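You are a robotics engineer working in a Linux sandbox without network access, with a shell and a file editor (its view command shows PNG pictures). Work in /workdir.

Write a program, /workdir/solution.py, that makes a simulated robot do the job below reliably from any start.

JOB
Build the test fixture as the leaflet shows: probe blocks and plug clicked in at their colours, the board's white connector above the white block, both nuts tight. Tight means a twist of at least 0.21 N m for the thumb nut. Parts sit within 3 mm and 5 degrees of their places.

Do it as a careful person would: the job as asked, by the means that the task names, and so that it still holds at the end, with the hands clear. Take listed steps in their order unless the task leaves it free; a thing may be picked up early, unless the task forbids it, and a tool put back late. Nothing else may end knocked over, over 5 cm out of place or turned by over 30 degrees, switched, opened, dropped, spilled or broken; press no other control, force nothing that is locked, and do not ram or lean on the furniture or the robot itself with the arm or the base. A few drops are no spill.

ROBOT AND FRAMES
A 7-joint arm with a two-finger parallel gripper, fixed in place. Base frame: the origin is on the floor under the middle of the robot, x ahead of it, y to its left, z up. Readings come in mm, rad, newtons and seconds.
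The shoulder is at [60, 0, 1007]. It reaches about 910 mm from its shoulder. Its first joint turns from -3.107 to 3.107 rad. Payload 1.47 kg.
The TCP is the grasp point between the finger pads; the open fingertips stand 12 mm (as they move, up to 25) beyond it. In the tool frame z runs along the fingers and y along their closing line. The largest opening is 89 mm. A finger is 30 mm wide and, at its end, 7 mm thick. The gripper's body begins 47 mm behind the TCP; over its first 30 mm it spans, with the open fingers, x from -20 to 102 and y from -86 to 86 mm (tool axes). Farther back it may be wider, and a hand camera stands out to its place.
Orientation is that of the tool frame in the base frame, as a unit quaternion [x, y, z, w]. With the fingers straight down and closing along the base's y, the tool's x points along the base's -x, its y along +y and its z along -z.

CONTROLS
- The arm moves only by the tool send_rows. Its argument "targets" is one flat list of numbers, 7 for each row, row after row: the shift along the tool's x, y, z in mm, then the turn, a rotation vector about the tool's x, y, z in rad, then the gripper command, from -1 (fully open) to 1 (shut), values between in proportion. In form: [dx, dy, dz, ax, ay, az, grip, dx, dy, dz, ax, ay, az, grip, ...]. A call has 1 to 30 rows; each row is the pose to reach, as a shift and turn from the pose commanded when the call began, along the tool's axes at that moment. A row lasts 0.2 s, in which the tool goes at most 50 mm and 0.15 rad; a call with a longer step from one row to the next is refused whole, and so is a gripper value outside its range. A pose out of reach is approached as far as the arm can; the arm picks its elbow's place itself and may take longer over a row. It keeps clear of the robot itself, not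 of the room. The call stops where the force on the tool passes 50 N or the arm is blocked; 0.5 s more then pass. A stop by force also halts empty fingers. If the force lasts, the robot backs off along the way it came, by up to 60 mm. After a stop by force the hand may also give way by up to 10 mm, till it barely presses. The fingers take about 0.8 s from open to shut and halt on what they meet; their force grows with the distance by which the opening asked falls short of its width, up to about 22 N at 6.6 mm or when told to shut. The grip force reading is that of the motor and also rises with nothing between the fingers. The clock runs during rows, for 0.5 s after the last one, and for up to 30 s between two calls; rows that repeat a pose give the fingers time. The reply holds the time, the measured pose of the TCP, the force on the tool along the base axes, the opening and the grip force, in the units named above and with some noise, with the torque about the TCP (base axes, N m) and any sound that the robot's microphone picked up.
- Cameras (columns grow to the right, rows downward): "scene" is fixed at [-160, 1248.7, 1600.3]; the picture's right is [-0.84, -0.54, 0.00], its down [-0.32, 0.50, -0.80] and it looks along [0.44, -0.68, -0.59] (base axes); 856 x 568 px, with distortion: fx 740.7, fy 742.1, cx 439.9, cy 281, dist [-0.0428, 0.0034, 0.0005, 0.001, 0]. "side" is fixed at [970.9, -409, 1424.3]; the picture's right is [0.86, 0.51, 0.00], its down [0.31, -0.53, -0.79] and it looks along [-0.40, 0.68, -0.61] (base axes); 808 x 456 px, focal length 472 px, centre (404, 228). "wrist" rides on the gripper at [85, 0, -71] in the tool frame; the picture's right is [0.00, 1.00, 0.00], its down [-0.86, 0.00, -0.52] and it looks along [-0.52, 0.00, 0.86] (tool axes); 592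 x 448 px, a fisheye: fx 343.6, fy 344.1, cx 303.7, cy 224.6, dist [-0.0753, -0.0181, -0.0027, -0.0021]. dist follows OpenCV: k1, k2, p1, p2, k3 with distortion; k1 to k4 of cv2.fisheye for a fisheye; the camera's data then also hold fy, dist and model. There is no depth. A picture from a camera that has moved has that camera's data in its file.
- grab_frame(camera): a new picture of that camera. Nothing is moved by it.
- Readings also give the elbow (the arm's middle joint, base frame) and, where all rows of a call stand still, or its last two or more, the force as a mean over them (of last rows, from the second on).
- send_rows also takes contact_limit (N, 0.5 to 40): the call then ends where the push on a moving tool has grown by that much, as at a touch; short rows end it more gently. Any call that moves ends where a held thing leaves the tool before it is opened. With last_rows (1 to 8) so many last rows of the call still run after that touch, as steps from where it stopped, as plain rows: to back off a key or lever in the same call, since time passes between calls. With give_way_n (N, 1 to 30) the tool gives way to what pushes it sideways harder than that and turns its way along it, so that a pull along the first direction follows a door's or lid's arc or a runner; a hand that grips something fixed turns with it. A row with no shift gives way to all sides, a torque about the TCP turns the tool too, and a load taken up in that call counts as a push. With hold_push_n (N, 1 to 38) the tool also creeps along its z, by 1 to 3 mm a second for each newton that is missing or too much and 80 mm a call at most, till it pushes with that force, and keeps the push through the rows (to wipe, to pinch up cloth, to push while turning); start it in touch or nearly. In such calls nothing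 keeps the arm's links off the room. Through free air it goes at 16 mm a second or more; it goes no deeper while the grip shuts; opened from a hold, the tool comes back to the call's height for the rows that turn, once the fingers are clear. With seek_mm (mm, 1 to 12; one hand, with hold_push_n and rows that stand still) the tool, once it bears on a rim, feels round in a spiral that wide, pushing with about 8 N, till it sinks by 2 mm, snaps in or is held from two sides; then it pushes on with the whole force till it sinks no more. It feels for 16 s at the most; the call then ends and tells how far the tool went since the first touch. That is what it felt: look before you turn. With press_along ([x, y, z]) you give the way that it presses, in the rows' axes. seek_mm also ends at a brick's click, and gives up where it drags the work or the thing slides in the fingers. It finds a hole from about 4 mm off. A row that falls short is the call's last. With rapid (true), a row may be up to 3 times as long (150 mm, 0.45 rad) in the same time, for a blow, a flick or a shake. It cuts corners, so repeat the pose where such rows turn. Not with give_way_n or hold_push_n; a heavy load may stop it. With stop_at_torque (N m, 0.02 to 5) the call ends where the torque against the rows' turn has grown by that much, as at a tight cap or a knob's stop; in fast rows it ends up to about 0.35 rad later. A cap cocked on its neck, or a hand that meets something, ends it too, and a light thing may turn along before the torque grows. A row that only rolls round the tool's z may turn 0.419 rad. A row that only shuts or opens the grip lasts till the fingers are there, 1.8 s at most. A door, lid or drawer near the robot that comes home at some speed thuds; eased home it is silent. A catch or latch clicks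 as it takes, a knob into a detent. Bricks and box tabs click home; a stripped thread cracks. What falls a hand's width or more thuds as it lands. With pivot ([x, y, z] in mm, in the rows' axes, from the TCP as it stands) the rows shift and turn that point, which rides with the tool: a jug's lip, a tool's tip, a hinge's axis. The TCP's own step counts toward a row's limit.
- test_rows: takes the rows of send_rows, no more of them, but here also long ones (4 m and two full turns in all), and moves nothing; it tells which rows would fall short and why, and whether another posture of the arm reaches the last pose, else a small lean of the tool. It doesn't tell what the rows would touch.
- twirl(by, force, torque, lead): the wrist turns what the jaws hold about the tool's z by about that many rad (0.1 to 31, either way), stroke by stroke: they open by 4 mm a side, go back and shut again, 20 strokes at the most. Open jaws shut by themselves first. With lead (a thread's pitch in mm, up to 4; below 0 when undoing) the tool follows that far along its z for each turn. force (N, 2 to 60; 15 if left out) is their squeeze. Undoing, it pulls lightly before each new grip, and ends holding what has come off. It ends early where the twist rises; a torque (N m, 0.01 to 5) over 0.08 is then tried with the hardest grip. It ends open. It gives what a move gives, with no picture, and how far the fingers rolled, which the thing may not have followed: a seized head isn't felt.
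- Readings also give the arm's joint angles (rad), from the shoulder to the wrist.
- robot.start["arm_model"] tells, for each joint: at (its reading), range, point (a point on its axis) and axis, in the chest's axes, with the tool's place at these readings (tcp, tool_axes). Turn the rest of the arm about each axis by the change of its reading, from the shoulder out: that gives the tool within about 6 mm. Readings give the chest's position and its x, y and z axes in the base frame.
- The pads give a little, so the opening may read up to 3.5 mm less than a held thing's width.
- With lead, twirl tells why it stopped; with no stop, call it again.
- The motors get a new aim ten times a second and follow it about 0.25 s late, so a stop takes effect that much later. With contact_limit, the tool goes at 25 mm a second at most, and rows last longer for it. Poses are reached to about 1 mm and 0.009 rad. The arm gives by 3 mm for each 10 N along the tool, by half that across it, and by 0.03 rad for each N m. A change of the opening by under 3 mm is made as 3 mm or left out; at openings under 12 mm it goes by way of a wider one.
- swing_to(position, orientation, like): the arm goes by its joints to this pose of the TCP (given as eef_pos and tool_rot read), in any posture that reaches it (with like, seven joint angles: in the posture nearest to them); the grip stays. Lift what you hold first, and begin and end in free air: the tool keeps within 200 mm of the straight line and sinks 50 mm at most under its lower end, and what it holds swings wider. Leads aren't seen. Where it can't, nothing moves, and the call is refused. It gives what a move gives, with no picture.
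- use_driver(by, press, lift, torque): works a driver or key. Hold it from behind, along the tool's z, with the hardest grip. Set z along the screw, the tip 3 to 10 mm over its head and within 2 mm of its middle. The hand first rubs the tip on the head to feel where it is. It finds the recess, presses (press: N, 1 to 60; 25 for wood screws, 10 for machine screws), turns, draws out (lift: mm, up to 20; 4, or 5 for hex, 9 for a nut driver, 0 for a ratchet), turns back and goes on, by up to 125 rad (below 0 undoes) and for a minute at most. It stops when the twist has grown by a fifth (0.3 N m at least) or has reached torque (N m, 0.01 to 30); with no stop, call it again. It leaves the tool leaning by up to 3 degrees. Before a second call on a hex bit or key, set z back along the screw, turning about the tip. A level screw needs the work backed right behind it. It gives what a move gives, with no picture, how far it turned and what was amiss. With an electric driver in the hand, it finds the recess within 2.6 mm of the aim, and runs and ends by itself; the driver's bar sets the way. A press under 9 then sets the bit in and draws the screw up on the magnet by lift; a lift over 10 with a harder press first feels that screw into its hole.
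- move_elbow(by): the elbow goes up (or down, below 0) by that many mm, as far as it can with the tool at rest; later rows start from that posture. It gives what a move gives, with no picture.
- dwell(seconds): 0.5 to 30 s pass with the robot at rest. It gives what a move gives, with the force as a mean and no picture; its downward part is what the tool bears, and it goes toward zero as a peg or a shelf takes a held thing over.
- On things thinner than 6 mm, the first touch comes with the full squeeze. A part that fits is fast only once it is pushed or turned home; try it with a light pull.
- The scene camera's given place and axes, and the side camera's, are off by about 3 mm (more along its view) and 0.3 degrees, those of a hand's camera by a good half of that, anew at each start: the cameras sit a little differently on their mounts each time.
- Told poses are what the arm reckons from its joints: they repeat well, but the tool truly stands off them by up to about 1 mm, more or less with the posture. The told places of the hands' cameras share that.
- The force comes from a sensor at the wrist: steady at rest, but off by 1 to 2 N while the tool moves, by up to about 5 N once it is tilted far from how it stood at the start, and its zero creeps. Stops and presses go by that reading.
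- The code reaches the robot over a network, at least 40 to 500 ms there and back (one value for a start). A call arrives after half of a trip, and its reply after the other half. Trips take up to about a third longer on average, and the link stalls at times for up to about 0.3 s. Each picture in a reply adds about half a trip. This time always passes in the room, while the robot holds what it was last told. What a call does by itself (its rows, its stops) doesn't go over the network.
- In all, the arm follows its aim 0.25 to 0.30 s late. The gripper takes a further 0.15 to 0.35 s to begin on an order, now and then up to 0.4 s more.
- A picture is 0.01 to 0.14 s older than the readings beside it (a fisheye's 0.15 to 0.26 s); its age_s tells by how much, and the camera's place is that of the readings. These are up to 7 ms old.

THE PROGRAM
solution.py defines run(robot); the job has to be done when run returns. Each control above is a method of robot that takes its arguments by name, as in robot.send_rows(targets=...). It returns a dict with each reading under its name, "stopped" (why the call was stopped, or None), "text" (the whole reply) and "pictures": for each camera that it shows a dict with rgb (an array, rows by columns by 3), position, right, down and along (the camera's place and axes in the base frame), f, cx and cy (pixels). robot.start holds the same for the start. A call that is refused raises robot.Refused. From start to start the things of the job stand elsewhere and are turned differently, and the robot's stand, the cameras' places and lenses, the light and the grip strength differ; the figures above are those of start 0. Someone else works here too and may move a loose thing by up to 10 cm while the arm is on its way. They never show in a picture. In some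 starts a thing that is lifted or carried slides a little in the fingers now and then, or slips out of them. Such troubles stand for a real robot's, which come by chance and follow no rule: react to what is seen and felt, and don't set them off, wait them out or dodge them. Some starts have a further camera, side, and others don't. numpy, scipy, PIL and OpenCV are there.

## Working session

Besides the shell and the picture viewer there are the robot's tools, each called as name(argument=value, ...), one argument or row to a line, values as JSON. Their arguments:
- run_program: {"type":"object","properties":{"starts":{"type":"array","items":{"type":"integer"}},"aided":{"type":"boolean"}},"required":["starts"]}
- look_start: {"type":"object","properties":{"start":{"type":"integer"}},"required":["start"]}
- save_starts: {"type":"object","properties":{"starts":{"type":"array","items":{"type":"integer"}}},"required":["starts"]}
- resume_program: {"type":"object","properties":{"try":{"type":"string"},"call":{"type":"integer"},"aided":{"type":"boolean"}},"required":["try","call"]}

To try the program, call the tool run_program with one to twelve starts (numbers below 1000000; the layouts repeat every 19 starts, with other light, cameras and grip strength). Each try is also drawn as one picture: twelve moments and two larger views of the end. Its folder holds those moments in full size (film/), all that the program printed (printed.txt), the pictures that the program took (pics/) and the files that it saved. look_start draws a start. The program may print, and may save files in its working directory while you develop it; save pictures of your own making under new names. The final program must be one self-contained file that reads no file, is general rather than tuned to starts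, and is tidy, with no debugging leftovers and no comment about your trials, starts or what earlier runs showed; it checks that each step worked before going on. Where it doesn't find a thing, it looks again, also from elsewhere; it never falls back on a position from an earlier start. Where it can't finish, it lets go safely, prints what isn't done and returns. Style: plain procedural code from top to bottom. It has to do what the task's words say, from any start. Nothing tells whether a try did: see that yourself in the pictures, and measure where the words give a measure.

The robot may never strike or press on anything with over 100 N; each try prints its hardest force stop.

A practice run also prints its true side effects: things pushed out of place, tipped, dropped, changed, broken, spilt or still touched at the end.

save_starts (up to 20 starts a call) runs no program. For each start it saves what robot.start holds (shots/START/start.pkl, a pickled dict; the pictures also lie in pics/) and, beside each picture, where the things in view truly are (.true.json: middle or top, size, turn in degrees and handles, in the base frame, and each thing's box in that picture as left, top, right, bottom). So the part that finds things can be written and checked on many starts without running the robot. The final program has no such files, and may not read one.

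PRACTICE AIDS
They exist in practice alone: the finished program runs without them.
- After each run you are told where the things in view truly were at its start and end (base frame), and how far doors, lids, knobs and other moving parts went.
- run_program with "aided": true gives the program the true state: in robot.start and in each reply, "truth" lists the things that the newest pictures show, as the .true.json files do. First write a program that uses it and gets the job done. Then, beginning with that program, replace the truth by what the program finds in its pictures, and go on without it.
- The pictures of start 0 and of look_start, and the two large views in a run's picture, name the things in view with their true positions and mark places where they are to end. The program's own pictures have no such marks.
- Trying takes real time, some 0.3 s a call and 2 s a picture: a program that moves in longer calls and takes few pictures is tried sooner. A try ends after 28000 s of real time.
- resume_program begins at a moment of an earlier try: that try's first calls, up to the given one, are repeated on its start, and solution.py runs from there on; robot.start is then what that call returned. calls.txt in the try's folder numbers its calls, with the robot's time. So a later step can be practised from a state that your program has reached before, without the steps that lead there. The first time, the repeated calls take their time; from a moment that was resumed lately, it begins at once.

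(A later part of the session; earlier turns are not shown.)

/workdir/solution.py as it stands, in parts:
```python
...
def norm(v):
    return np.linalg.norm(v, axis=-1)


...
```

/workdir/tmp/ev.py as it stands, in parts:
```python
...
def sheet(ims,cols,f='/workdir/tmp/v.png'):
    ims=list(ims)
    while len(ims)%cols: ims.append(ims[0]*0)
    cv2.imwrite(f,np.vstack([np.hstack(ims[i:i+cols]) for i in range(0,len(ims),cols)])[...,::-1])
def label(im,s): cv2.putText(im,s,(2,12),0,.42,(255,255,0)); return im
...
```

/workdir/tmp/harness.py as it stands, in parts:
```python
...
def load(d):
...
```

run_program(
  starts=[311,312,313,314,315,316,317,318,319,333],
)

```text
start 311: the program ran to its end; ended at 1413 s after 672 calls; force stops 0; side effects: none; picture: runs/041_start311/film.png
truly, at the start (base frame, mm): fixture base middle [300.0, 506.0, 805.0], turned 0.0 degrees; brown carrier plate middle [570.0, 485.0, 756.0], turned 0.0 degrees; sample board middle [539.0, 601.0, 758.0], turned 17.0 degrees; clear pressure plate middle [0.0, 740.0, 757.0], turned -92.0 degrees; short brass spacer middle [81.0, 497.0, 757.0], turned 145.0 degrees; long black spacer middle [-9.0, 376.0, 760.0], turned -134.0 degrees; locating pin middle [182.0, 390.0, 752.0], turned -162.0 degrees; short brass spacer middle [67.0, 590.0, 751.0], turned 47.0 degrees; long black spacer middle [-67.0, 560.0, 760.0], turned 71.0 degrees; locating pin middle [274.0, 664.0, 752.0], turned -180.0 degrees; red probe block middle [-65.0, 328.0, 759.0], turned 22.0 degrees; yellow probe block middle [213.0, 317.0, 759.0], turned -119.0 degrees; blue probe block middle [54.0, 408.0, 759.0], turned 17.0 degrees; white probe block middle [30.0, 308.0, 759.0], turned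 -124.0 degrees; orange coding plug middle [535.0, 308.0, 753.0], turned 105.0 degrees; thumb nut middle [641.0, 354.0, 748.0], turned -46.0 degrees
truly, at the end (base frame, mm): fixture base middle [300.0, 505.0, 805.0], turned 0.0 degrees; brown carrier plate middle [300.0, 505.0, 798.0], turned 0.0 degrees; sample board middle [300.0, 506.0, 824.0], turned 0.0 degrees; clear pressure plate middle [300.0, 505.0, 833.0], turned -180.0 degrees; short brass spacer middle [408.0, 505.0, 783.0], turned 160.0 degrees; long black spacer middle [192.0, 506.0, 822.0], turned -164.0 degrees; locating pin middle [218.0, 506.0, 807.0], turned 138.0 degrees; short brass spacer middle [192.0, 506.0, 783.0], turned 53.0 degrees; long black spacer middle [409.0, 506.0, 822.0], turned 28.0 degrees; locating pin middle [382.0, 505.0, 807.0], turned -134.0 degrees; red probe block middle [249.0, 506.0, 793.0], turned 0.0 degrees; yellow probe block middle [283.0, 506.0, 793.0], turned 180.0 degrees; blue probe block middle [317.0, 505.0, 793.0], turned 180.0 degrees; white probe block middle [351.0, 505.0, 793.0], turned 0.0 degrees; orange coding plug middle [212.0, 460.0, 787.0], turned 0.0 degrees; thumb nut middle [192.0, 506.0, 858.0], turned -29.0 degrees
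The fixture is built and both nuts are tight.

start 312: the program ran to its end; ended at 1337 s after 711 calls; force stops 0; side effects: none; picture: runs/041_start312/film.png
truly, at the start (base frame, mm): fixture base middle [456.0, -135.0, 805.0], turned 124.0 degrees; brown carrier plate middle [406.0, -440.0, 752.0], turned -93.0 degrees; sample board middle [541.0, -440.0, 764.0], turned -90.0 degrees; clear pressure plate middle [590.0, 174.0, 757.0], turned -111.0 degrees; short brass spacer middle [323.0, 198.0, 751.0], turned -12.0 degrees; long black spacer middle [434.0, 250.0, 748.0], turned 85.0 degrees; locating pin middle [292.0, 22.0, 752.0], turned -22.0 degrees; short brass spacer middle [292.0, -49.0, 751.0], turned -172.0 degrees; long black spacer middle [605.0, -249.0, 760.0], turned 57.0 degrees; locating pin middle [424.0, 108.0, 752.0], turned 91.0 degrees; red probe block middle [384.0, 137.0, 759.0], turned -99.0 degrees; yellow probe block middle [401.0, 52.0, 759.0], turned 20.0 degrees; blue probe block middle [314.0, 291.0, 759.0], turned 143.0 degrees; white probe block middle [316.0, 136.0, 759.0], turned -20.0 degrees; orange coding plug middle [288.0, -271.0, 753.0], turned -6.0 degrees; thumb nut middle [300.0, -385.0, 748.0], turned 76.0 degrees
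truly, at the end (base frame, mm): fixture base middle [456.0, -135.0, 805.0], turned 124.0 degrees; brown carrier plate middle [456.0, -135.0, 798.0], turned -56.0 degrees; sample board middle [456.0, -134.0, 824.0], turned 124.0 degrees; clear pressure plate middle [456.0, -135.0, 833.0], turned 124.0 degrees; short brass spacer middle [517.0, -224.0, 783.0], turned -67.0 degrees; long black spacer middle [516.0, -224.0, 822.0], turned -18.0 degrees; locating pin middle [502.0, -202.0, 807.0], turned -80.0 degrees; short brass spacer middle [395.0, -46.0, 783.0], turned -152.0 degrees; long black spacer middle [396.0, -45.0, 822.0], turned 74.0 degrees; locating pin middle [410.0, -66.0, 807.0], turned 21.0 degrees; red probe block middle [484.0, -177.0, 793.0], turned -56.0 degrees; yellow probe block middle [465.0, -149.0, 793.0], turned 124.0 degrees; blue probe block middle [446.0, -121.0, 793.0], turned -56.0 degrees; white probe block middle [427.0, -93.0, 793.0], turned -56.0 degrees; orange coding plug middle [543.0, -182.0, 787.0], turned 125.0 degrees; thumb nut middle [516.0, -225.0, 858.0], turned 84.0 degrees
the blue block is no longer where it was; trying again
The fixture is built and both nuts are tight.

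start 313: the program ran to its end; ended at 1413 s after 657 calls; force stops 0; side effects: none; picture: runs/041_start313/film.png
truly, at the start (base frame, mm): fixture base middle [570.0, 358.0, 805.0], turned -45.0 degrees; brown carrier plate middle [736.0, 114.0, 756.0], turned -45.0 degrees; sample board middle [845.0, 179.0, 761.0], turned -78.0 degrees; clear pressure plate middle [354.0, 703.0, 757.0], turned 109.0 degrees; short brass spacer middle [216.0, 643.0, 751.0], turned 63.0 degrees; long black spacer middle [324.0, 333.0, 760.0], turned 40.0 degrees; locating pin middle [138.0, 617.0, 752.0], turned -164.0 degrees; short brass spacer middle [398.0, 332.0, 751.0], turned -166.0 degrees; long black spacer middle [505.0, 260.0, 760.0], turned -109.0 degrees; locating pin middle [482.0, 221.0, 752.0], turned 38.0 degrees; red probe block middle [363.0, 384.0, 759.0], turned -84.0 degrees; yellow probe block middle [313.0, 446.0, 759.0], turned -43.0 degrees; blue probe block middle [225.0, 472.0, 759.0], turned 64.0 degrees; white probe block middle [254.0, 410.0, 759.0], turned 119.0 degrees; orange coding plug middle [583.0, 197.0, 753.0], turned 78.0 degrees; thumb nut middle [602.0, 35.0, 748.0], turned 98.0 degrees
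truly, at the end (base frame, mm): fixture base middle [570.0, 358.0, 805.0], turned -45.0 degrees; brown carrier plate middle [570.0, 358.0, 798.0], turned -45.0 degrees; sample board middle [570.0, 358.0, 824.0], turned -45.0 degrees; clear pressure plate middle [570.0, 357.0, 833.0], turned -45.0 degrees; short brass spacer middle [646.0, 281.0, 783.0], turned 22.0 degrees; long black spacer middle [647.0, 282.0, 822.0], turned 25.0 degrees; locating pin middle [512.0, 416.0, 807.0], turned 61.0 degrees; short brass spacer middle [494.0, 434.0, 783.0], turned -157.0 degrees; long black spacer middle [494.0, 434.0, 822.0], turned -93.0 degrees; locating pin middle [628.0, 300.0, 807.0], turned -38.0 degrees; red probe block middle [534.0, 394.0, 793.0], turned 135.0 degrees; yellow probe block middle [558.0, 370.0, 793.0], turned 135.0 degrees; blue probe block middle [582.0, 346.0, 793.0], turned 136.0 degrees; white probe block middle [606.0, 322.0, 793.0], turned 135.0 degrees; orange coding plug middle [475.0, 387.0, 787.0], turned 135.0 degrees; thumb nut middle [494.0, 434.0, 858.0], turned 119.0 degrees
The fixture is built and both nuts are tight.

start 314: the program ran to its end; ended at 1257 s after 677 calls; force stops 0; side effects: none; picture: runs/041_start314/film.png
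truly, at the start (base frame, mm): fixture base middle [478.0, -228.0, 805.0], turned 145.0 degrees; brown carrier plate middle [435.0, -507.0, 756.0], turned -86.0 degrees; sample board middle [541.0, -490.0, 764.0], turned -90.0 degrees; clear pressure plate middle [597.0, 107.0, 757.0], turned 82.0 degrees; short brass spacer middle [469.0, 256.0, 751.0], turned 45.0 degrees; long black spacer middle [408.0, 53.0, 760.0], turned -146.0 degrees; locating pin middle [471.0, -24.0, 758.0], turned 180.0 degrees; short brass spacer middle [350.0, 66.0, 751.0], turned -2.0 degrees; long black spacer middle [644.0, -122.0, 760.0], turned 157.0 degrees; locating pin middle [407.0, 280.0, 752.0], turned -66.0 degrees; red probe block middle [394.0, 116.0, 759.0], turned -5.0 degrees; yellow probe block middle [342.0, -48.0, 759.0], turned 122.0 degrees; blue probe block middle [514.0, 267.0, 759.0], turned -14.0 degrees; white probe block middle [298.0, 29.0, 759.0], turned -152.0 degrees; orange coding plug middle [309.0, -465.0, 753.0], turned 18.0 degrees; thumb nut middle [356.0, -525.0, 748.0], turned -57.0 degrees
truly, at the end (base frame, mm): fixture base middle [478.0, -228.0, 805.0], turned 145.0 degrees; brown carrier plate middle [478.0, -228.0, 798.0], turned -35.0 degrees; sample board middle [479.0, -228.0, 824.0], turned 145.0 degrees; clear pressure plate middle [478.0, -228.0, 833.0], turned -35.0 degrees; short brass spacer middle [566.0, -291.0, 783.0], turned -20.0 degrees; long black spacer middle [389.0, -166.0, 822.0], turned -178.0 degrees; locating pin middle [411.0, -181.0, 807.0], turned 161.0 degrees; short brass spacer middle [389.0, -167.0, 783.0], turned -27.0 degrees; long black spacer middle [567.0, -290.0, 822.0], turned 171.0 degrees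; locating pin middle [546.0, -275.0, 807.0], turned -145.0 degrees; red probe block middle [520.0, -257.0, 793.0], turned 145.0 degrees; yellow probe block middle [492.0, -238.0, 793.0], turned 144.0 degrees; blue probe block middle [464.0, -218.0, 793.0], turned -35.0 degrees; white probe block middle [436.0, -199.0, 793.0], turned 145.0 degrees; orange coding plug middle [576.0, -241.0, 787.0], turned 145.0 degrees; thumb nut middle [389.0, -166.0, 858.0], turned -43.0 degrees
The fixture is built and both nuts are tight.

start 315: the program ran to its end; ended at 1340 s after 743 calls; force stops 0; side effects: none; picture: runs/041_start315/film.png
truly, at the start (base frame, mm): fixture base middle [498.0, 190.0, 805.0], turned 36.0 degrees; brown carrier plate middle [681.0, 41.0, 752.0], turned -55.0 degrees; sample board middle [800.0, 107.0, 764.0], turned -45.0 degrees; clear pressure plate middle [462.0, 499.0, 757.0], turned 147.0 degrees; short brass spacer middle [205.0, 469.0, 751.0], turned -108.0 degrees; long black spacer middle [216.0, 561.0, 760.0], turned -139.0 degrees; locating pin middle [230.0, 595.0, 752.0], turned 133.0 degrees; short brass spacer middle [280.0, 649.0, 751.0], turned -23.0 degrees; long black spacer middle [507.0, 575.0, 760.0], turned 47.0 degrees; locating pin middle [345.0, 365.0, 752.0], turned -160.0 degrees; red probe block middle [232.0, 379.0, 759.0], turned -87.0 degrees; yellow probe block middle [460.0, 335.0, 759.0], turned -37.0 degrees; blue probe block middle [311.0, 420.0, 759.0], turned 78.0 degrees; white probe block middle [372.0, 306.0, 759.0], turned -165.0 degrees; orange coding plug middle [565.0, 11.0, 753.0], turned -151.0 degrees; thumb nut middle [602.0, -59.0, 748.0], turned 147.0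 degrees
truly, at the end (base frame, mm): fixture base middle [498.0, 190.0, 805.0], turned 36.0 degrees; brown carrier plate middle [498.0, 189.0, 798.0], turned 36.0 degrees; sample board middle [498.0, 189.0, 824.0], turned 36.0 degrees; clear pressure plate middle [498.0, 189.0, 833.0], turned -144.0 degrees; short brass spacer middle [586.0, 252.0, 783.0], turned -164.0 degrees; long black spacer middle [411.0, 127.0, 822.0], turned 177.0 degrees; locating pin middle [432.0, 141.0, 807.0], turned 94.0 degrees; short brass spacer middle [410.0, 127.0, 783.0], turned -107.0 degrees; long black spacer middle [586.0, 252.0, 822.0], turned -23.0 degrees; locating pin middle [565.0, 237.0, 807.0], turned -170.0 degrees; red probe block middle [456.0, 160.0, 793.0], turned -144.0 degrees; yellow probe block middle [484.0, 180.0, 793.0], turned -144.0 degrees; blue probe block middle [512.0, 199.0, 793.0], turned 36.0 degrees; white probe block middle [539.0, 219.0, 793.0], turned 36.0 degrees; orange coding plug middle [453.0, 101.0, 787.0], turned -145.0 degrees; thumb nut middle [410.0, 127.0, 858.0], turned 126.0 degrees
the yellow block slipped out of the fingers; trying again
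the yellow block is no longer where it was; trying again
the blue block is no longer where it was; trying again
The fixture is built and both nuts are tight.

start 316: the program ran to its end; ended at 1663 s after 754 calls; force stops 0; side effects: none; picture: runs/041_start316/film.png
truly, at the start (base frame, mm): fixture base middle [506.0, 429.0, 805.0], turned -54.0 degrees; brown carrier plate middle [609.0, 83.0, 750.0], turned -34.0 degrees; sample board middle [694.0, 213.0, 764.0], turned -45.0 degrees; clear pressure plate middle [380.0, 701.0, 757.0], turned -133.0 degrees; short brass spacer middle [82.0, 500.0, 751.0], turned 81.0 degrees; long black spacer middle [39.0, 623.0, 760.0], turned -117.0 degrees; locating pin middle [195.0, 344.0, 752.0], turned 166.0 degrees; short brass spacer middle [247.0, 671.0, 751.0], turned -53.0 degrees; long black spacer middle [217.0, 700.0, 760.0], turned 112.0 degrees; locating pin middle [375.0, 342.0, 752.0], turned -147.0 degrees; red probe block middle [154.0, 439.0, 759.0], turned 180.0 degrees; yellow probe block middle [242.0, 317.0, 759.0], turned 39.0 degrees; blue probe block middle [112.0, 549.0, 759.0], turned 1.0 degrees; white probe block middle [269.0, 401.0, 759.0], turned 129.0 degrees; orange coding plug middle [359.0, 225.0, 753.0], turned -89.0 degrees; thumb nut middle [459.0, 183.0, 748.0], turned -11.0 degrees
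truly, at the end (base frame, mm): fixture base middle [506.0, 429.0, 805.0], turned -54.0 degrees; brown carrier plate middle [506.0, 429.0, 798.0], turned 126.0 degrees; sample board middle [506.0, 428.0, 824.0], turned -54.0 degrees; clear pressure plate middle [507.0, 429.0, 833.0], turned -54.0 degrees; short brass spacer middle [443.0, 516.0, 783.0], turned 115.0 degrees; long black spacer middle [442.0, 515.0, 822.0], turned -152.0 degrees; locating pin middle [554.0, 362.0, 807.0], turned -143.0 degrees; short brass spacer middle [570.0, 341.0, 783.0], turned -47.0 degrees; long black spacer middle [570.0, 342.0, 822.0], turned 73.0 degrees; locating pin middle [457.0, 495.0, 807.0], turned -138.0 degrees; red probe block middle [476.0, 470.0, 793.0], turned 126.0 degrees; yellow probe block middle [496.0, 442.0, 793.0], turned -54.0 degrees; blue probe block middle [516.0, 415.0, 793.0], turned 126.0 degrees; white probe block middle [536.0, 387.0, 793.0], turned 126.0 degrees; orange coding plug middle [417.0, 473.0, 787.0], turned 126.0 degrees; thumb nut middle [570.0, 341.0, 858.0], turned -33.0 degrees
the pin slipped out of the fingers; trying again
The fixture is built and both nuts are tight.

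start 317: the program ran to its end; ended at 1619 s after 800 calls; force stops 0; side effects: none; picture: runs/041_start317/film.png
truly, at the start (base frame, mm): fixture base middle [467.0, -203.0, 805.0], turned -27.0 degrees; brown carrier plate middle [451.0, -475.0, 756.0], turned -93.0 degrees; sample board middle [541.0, -490.0, 764.0], turned -90.0 degrees; clear pressure plate middle [647.0, 130.0, 757.0], turned -165.0 degrees; short brass spacer middle [294.0, 78.0, 751.0], turned -1.0 degrees; long black spacer middle [425.0, 148.0, 760.0], turned -43.0 degrees; locating pin middle [592.0, -17.0, 752.0], turned 70.0 degrees; short brass spacer middle [558.0, 250.0, 751.0], turned 58.0 degrees; long black spacer middle [373.0, 13.0, 760.0], turned 83.0 degrees; locating pin middle [451.0, 260.0, 752.0], turned 57.0 degrees; red probe block middle [313.0, 24.0, 759.0], turned 41.0 degrees; yellow probe block middle [381.0, -48.0, 759.0], turned -133.0 degrees; blue probe block middle [336.0, 173.0, 759.0], turned 48.0 degrees; white probe block middle [383.0, 60.0, 759.0], turned 21.0 degrees; orange coding plug middle [347.0, -441.0, 753.0], turned -128.0 degrees; thumb nut middle [287.0, -560.0, 748.0], turned -4.0 degrees
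truly, at the end (base frame, mm): fixture base middle [467.0, -203.0, 805.0], turned -27.0 degrees; brown carrier plate middle [467.0, -203.0, 798.0], turned -27.0 degrees; sample board middle [467.0, -204.0, 824.0], turned -27.0 degrees; clear pressure plate middle [466.0, -203.0, 833.0], turned 153.0 degrees; short brass spacer middle [563.0, -253.0, 783.0], turned -52.0 degrees; long black spacer middle [562.0, -253.0, 822.0], turned -94.0 degrees; locating pin middle [394.0, -166.0, 807.0], turned -2.0 degrees; short brass spacer middle [371.0, -154.0, 783.0], turned 25.0 degrees; long black spacer middle [371.0, -153.0, 822.0], turned 50.0 degrees; locating pin middle [540.0, -241.0, 807.0], turned 0.0 degrees; red probe block middle [422.0, -180.0, 793.0], turned -27.0 degrees; yellow probe block middle [452.0, -195.0, 793.0], turned 153.0 degrees; blue probe block middle [482.0, -211.0, 793.0], turned -27.0 degrees; white probe block middle [512.0, -227.0, 793.0], turned -27.0 degrees; orange coding plug middle [368.0, -204.0, 787.0], turned 152.0 degrees; thumb nut middle [371.0, -154.0, 858.0], turned 1.0 degrees
the white block is no longer where it was; trying again
The fixture is built and both nuts are tight.

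start 318: the program ran to its end; ended at 1269 s after 694 calls; force stops 0; side effects: none; picture: runs/041_start318/film.png
truly, at the start (base frame, mm): fixture base middle [447.0, -221.0, 805.0], turned -176.0 degrees; brown carrier plate middle [451.0, -440.0, 756.0], turned -90.0 degrees; sample board middle [576.0, -431.0, 763.0], turned -108.0 degrees; clear pressure plate middle [651.0, 230.0, 757.0], turned 103.0 degrees; short brass spacer middle [639.0, -22.0, 751.0], turned 12.0 degrees; long black spacer middle [562.0, 135.0, 760.0], turned 44.0 degrees; locating pin middle [312.0, 52.0, 752.0], turned 45.0 degrees; short brass spacer middle [332.0, 266.0, 751.0], turned -140.0 degrees; long black spacer middle [378.0, -81.0, 760.0], turned -96.0 degrees; locating pin middle [431.0, 308.0, 752.0], turned 163.0 degrees; red probe block middle [550.0, 87.0, 759.0], turned 107.0 degrees; yellow probe block middle [365.0, 71.0, 759.0], turned 102.0 degrees; blue probe block middle [308.0, 141.0, 759.0], turned -175.0 degrees; white probe block middle [554.0, -42.0, 759.0], turned 9.0 degrees; orange coding plug middle [277.0, -326.0, 753.0], turned -133.0 degrees; thumb nut middle [358.0, -417.0, 748.0], turned 127.0 degrees
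truly, at the end (base frame, mm): fixture base middle [447.0, -221.0, 805.0], turned -176.0 degrees; brown carrier plate middle [447.0, -222.0, 798.0], turned 4.0 degrees; sample board middle [447.0, -222.0, 824.0], turned -176.0 degrees; clear pressure plate middle [446.0, -222.0, 833.0], turned 4.0 degrees; short brass spacer middle [555.0, -214.0, 783.0], turned 41.0 degrees; long black spacer middle [339.0, -229.0, 822.0], turned -18.0 degrees; short brass spacer middle [339.0, -230.0, 783.0], turned 149.0 degrees; long black spacer middle [555.0, -214.0, 822.0], turned -92.0 degrees; red probe block middle [498.0, -218.0, 793.0], turned 4.0 degrees; yellow probe block middle [464.0, -220.0, 793.0], turned -176.0 degrees; blue probe block middle [430.0, -222.0, 793.0], turned -176.0 degrees; white probe block middle [396.0, -225.0, 793.0], turned 4.0 degrees; orange coding plug middle [531.0, -169.0, 787.0], turned 4.0 degrees; thumb nut middle [339.0, -229.0, 858.0], turned 116.0 degrees; thumb nut middle [555.0, -213.0, 858.0], turned 137.0 degrees
The fixture is built and both nuts are tight.

start 319: the program ran to its end; ended at 1247 s after 652 calls; force stops 0; side effects: none; picture: runs/041_start319/film.png
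truly, at the start (base frame, mm): fixture base middle [478.0, 386.0, 805.0], turned 19.0 degrees; brown carrier plate middle [665.0, 114.0, 756.0], turned -45.0 degrees; sample board middle [767.0, 150.0, 763.0], turned 117.0 degrees; clear pressure plate middle [395.0, 751.0, 757.0], turned -95.0 degrees; short brass spacer middle [418.0, 558.0, 751.0], turned 11.0 degrees; long black spacer middle [298.0, 441.0, 760.0], turned -46.0 degrees; locating pin middle [378.0, 547.0, 752.0], turned 59.0 degrees; short brass spacer middle [119.0, 439.0, 751.0], turned -126.0 degrees; long black spacer middle [182.0, 547.0, 760.0], turned 151.0 degrees; locating pin middle [383.0, 187.0, 752.0], turned -124.0 degrees; red probe block middle [208.0, 497.0, 759.0], turned -46.0 degrees; yellow probe block middle [201.0, 386.0, 759.0], turned 99.0 degrees; blue probe block middle [128.0, 632.0, 759.0], turned -157.0 degrees; white probe block middle [260.0, 415.0, 759.0], turned 125.0 degrees; orange coding plug middle [484.0, 173.0, 753.0], turned -33.0 degrees; thumb nut middle [526.0, 77.0, 748.0], turned 26.0 degrees
truly, at the end (base frame, mm): fixture base middle [478.0, 386.0, 805.0], turned 19.0 degrees; brown carrier plate middle [479.0, 386.0, 798.0], turned 19.0 degrees; sample board middle [478.0, 386.0, 824.0], turned 19.0 degrees; clear pressure plate middle [478.0, 386.0, 833.0], turned -161.0 degrees; short brass spacer middle [376.0, 351.0, 783.0], turned 71.0 degrees; long black spacer middle [580.0, 421.0, 822.0], turned -82.0 degrees; locating pin middle [401.0, 360.0, 807.0], turned 18.0 degrees; short brass spacer middle [581.0, 421.0, 783.0], turned 74.0 degrees; long black spacer middle [376.0, 351.0, 822.0], turned 115.0 degrees; locating pin middle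 [556.0, 412.0, 807.0], turned -135.0 degrees; red probe block middle [430.0, 370.0, 793.0], turned -162.0 degrees; yellow probe block middle [462.0, 381.0, 793.0], turned 19.0 degrees; blue probe block middle [494.0, 392.0, 793.0], turned 19.0 degrees; white probe block middle [526.0, 403.0, 793.0], turned -161.0 degrees; orange coding plug middle [409.0, 314.0, 787.0], turned -161.0 degrees; thumb nut middle [376.0, 351.0, 858.0], turned 34.0 degrees
The fixture is built and both nuts are tight.

start 333: the program ran to its end; ended at 1377 s after 770 calls; force stops 0; side effects: none; picture: runs/041_start333/film.png
truly, at the start (base frame, mm): fixture base middle [478.0, -228.0, 805.0], turned 145.0 degrees; brown carrier plate middle [435.0, -507.0, 756.0], turned -86.0 degrees; sample board middle [541.0, -490.0, 764.0], turned -90.0 degrees; clear pressure plate middle [597.0, 107.0, 757.0], turned 82.0 degrees; short brass spacer middle [469.0, 256.0, 751.0], turned 45.0 degrees; long black spacer middle [408.0, 53.0, 760.0], turned -146.0 degrees; locating pin middle [471.0, -24.0, 758.0], turned 180.0 degrees; short brass spacer middle [350.0, 66.0, 751.0], turned -2.0 degrees; long black spacer middle [644.0, -122.0, 760.0], turned 157.0 degrees; locating pin middle [407.0, 280.0, 752.0], turned -66.0 degrees; red probe block middle [394.0, 116.0, 759.0], turned -5.0 degrees; yellow probe block middle [342.0, -48.0, 759.0], turned 122.0 degrees; blue probe block middle [514.0, 267.0, 759.0], turned -14.0 degrees; white probe block middle [298.0, 29.0, 759.0], turned -152.0 degrees; orange coding plug middle [309.0, -465.0, 753.0], turned 18.0 degrees; thumb nut middle [356.0, -525.0, 748.0], turned -57.0 degrees
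truly, at the end (base frame, mm): fixture base middle [478.0, -228.0, 805.0], turned 145.0 degrees; brown carrier plate middle [478.0, -228.0, 798.0], turned -35.0 degrees; sample board middle [478.0, -227.0, 824.0], turned 145.0 degrees; clear pressure plate middle [477.0, -229.0, 833.0], turned -35.0 degrees; short brass spacer middle [390.0, -166.0, 783.0], turned 17.0 degrees; long black spacer middle [389.0, -166.0, 822.0], turned -177.0 degrees; locating pin middle [411.0, -181.0, 807.0], turned 146.0 degrees; short brass spacer middle [566.0, -291.0, 783.0], turned -58.0 degrees; long black spacer middle [567.0, -290.0, 822.0], turned 168.0 degrees; locating pin middle [545.0, -275.0, 807.0], turned -137.0 degrees; red probe block middle [520.0, -257.0, 793.0], turned 145.0 degrees; yellow probe block middle [492.0, -238.0, 793.0], turned 144.0 degrees; blue probe block middle [464.0, -218.0, 793.0], turned -35.0 degrees; white probe block middle [436.0, -199.0, 793.0], turned 145.0 degrees; orange coding plug middle [576.0, -241.0, 787.0], turned 145.0 degrees; thumb nut middle [566.0, -290.0, 858.0], turned -48.0 degrees
the nut is no longer where it was; trying again
the nut slipped out of the fingers; trying again
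The fixture is built and both nuts are tight.
```

```bash
cd /workdir && cat > tmp/t68.py <<'E'
exec(open('/workdir/tmp/ev.py').read())
import json
ims=[];ims2=[]
B={311:(300,505),312:(456,-135),313:(570,358),314:(478,-228),315:(498,190),316:(506,429),317:(467,-203),318:(447,-221),319:(478,386),333:(478,-228)}
def wr(d): return sorted(glob.glob(d+'/pics/*_wrist.png'),key=lambda f:int(f.split('/')[-1].split('_')[0]))
for n,b in B.items():
    d=f'runs/041_start{n}'; f=sorted(glob.glob(d+'/film/*'))[-1]; im=cv2.imread(f)[...,::-1]
    c=json.load(open(sorted(glob.glob(d+'/pics/*_scene.json'))[0])); p=np.array([*b,830])-c['position']; z=p@c['along']
    u,v=int(c['cx']+c['f']*(p@c['right'])/z),int(c['cy']+c['f']*(p@c['down'])/z); s=im.shape[1]/856
    ims.append(label(cv2.resize(im[max(0,int(v*s)-66):int(v*s)+66,max(0,int(u*s)-88):int(u*s)+88].copy(),(280,210),interpolation=cv2.INTER_CUBIC),str(n)))
fs=[f for f in wr('runs/041_start318') if norm(np.array(json.load(open(f[:-3]+'json'))['position'][:2])-B[318])<170]; k=len(fs)
for f in [fs[i] for i in np.linspace(k*0.58,k*0.78,5).astype(int)]:
    ims.append(label(cv2.resize(cv2.imread(f)[:330,76:516,::-1].copy(),(280,210)),f'318 {f[-14:-10]}'))
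sheet(ims,5)
E
python tmp/t68.py; cmp solution.py tmp/final_040.py && cmp solution.py runs/041_start311/solution.py && echo same; grep -n "#" solution.py | grep -v -- "-----" | cut -c1-150; grep -n -i -E "start [0-9]|trial|debug|earlier run|open\(|sleep" solution.py; grep -h -c "slipped" runs/04[01]_*/printed.txt | tr '\n' ' '; grep -h "trying again" runs/04[01]_*/printed.txt | sed -E 's/the [a-z ]*(slipped|is no longer|was not gripped|could not)/\1/' | sort | uniq -c
```

```text
same
15:S = SimpleNamespace()  # what is known of the robot and the room; filled by run()
86:ELBOW_STRAIGHT, ELBOW_LIMIT, ELBOW_BENT = 0.4, 0.55, 0.72  # the fourth joint at, near and well off full stretch
90:WRIST_BACK, WRIST_REACH = 260, 730  # the wrist's place behind the TCP, and how far out it gets
91:EASY_BEARING = 1.5  # farther round, the arm has to dodge its own stand
93:CLUTTER = 45  # no loose thing stands higher than this
94:HOLDER_HEIGHT = 12  # of the white rack and strip
97:STEEP = 1.13  # the slope at which a plate that is being turned over is stood on its end
98:RELEASE = 10  # by how much the fingers open to let go
100:# A paint is a list of: hue (middle and spread, degrees), range of saturation, range of brightness.
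101:MAT_REDNESS = 0.46  # how much redder than the mat a neutral grey is
188:# The fixture's frame has its origin in the middle of the base's top. A part's is its own middle.
209:LYING_PIN = shape_of(rod(12, -5, 5, "grey steel"), rod(5.5, -12.2, 12.2, "grey steel"))  # the part of it that shines
214:# How a part may lie other than upright: when it is laid out, and after a fall.
221:# What tells which way up a part's body is: points (x, y and z values) and their paint.
225:# The score above which a match is taken for the part.
229:# Faces to grip: turn of the closing line from the part's y, width, half length, lower and upper edge, cost.
244:# The leaflet's steps: a part and its place in the fixture's frame.
256:# How far above its place a part first meets the fixture.
259:THREAD, NUT_PITCH, NUT_TORQUE = 7, 1.25, 0.3  # a nut slides on till it is THREAD above its place
320:            free[2], free[6] = 1, 0  # the last joint is at its end: swing the elbow instead
742:                    faint = looks(name, start) is LYING_PIN  # what tells then is that it lies alone
1144:        if name in ROUND:  # on a lying part, these bring the fingertips just short of the table
1277:    covers_pins = name == "board" and on_base(part[:3, 3])  # they have to be checked before it goes back on
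1328:    if S.held.name in PLATES:  # of a small part, one picture only tells how far it has sunk
1434:            move(caught)  # takes the sideways load off
1 1 0 0 0 2 1 1 0 0 0 0 0 0 1 1 0 0 0 1       1 could not be gripped where it lay; trying again
      9 is no longer where it was; trying again
      9 slipped out of the fingers; trying again
      1 was not gripped as planned; trying again
```

View /workdir/tmp/v.png

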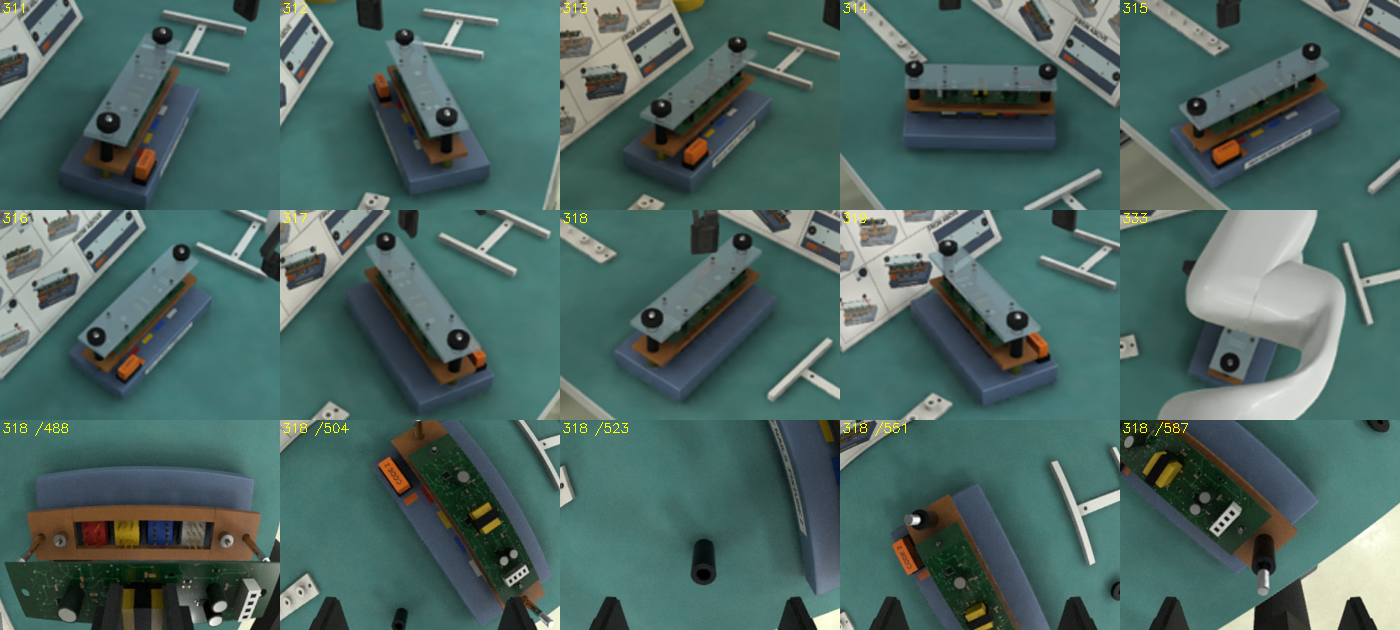

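```bash
cd /workdir && cmp solution.py tmp/final_040.py && echo "unchanged since the tested build" && python3 -c "import ast;ast.parse(open('solution.py').read());print('parses')" && wc -l solution.py && grep -nE "open\(|pickle|np\.load|imread|truth" solution.py | head
```

```text
unchanged since the tested build
parses
1594 solution.py
```

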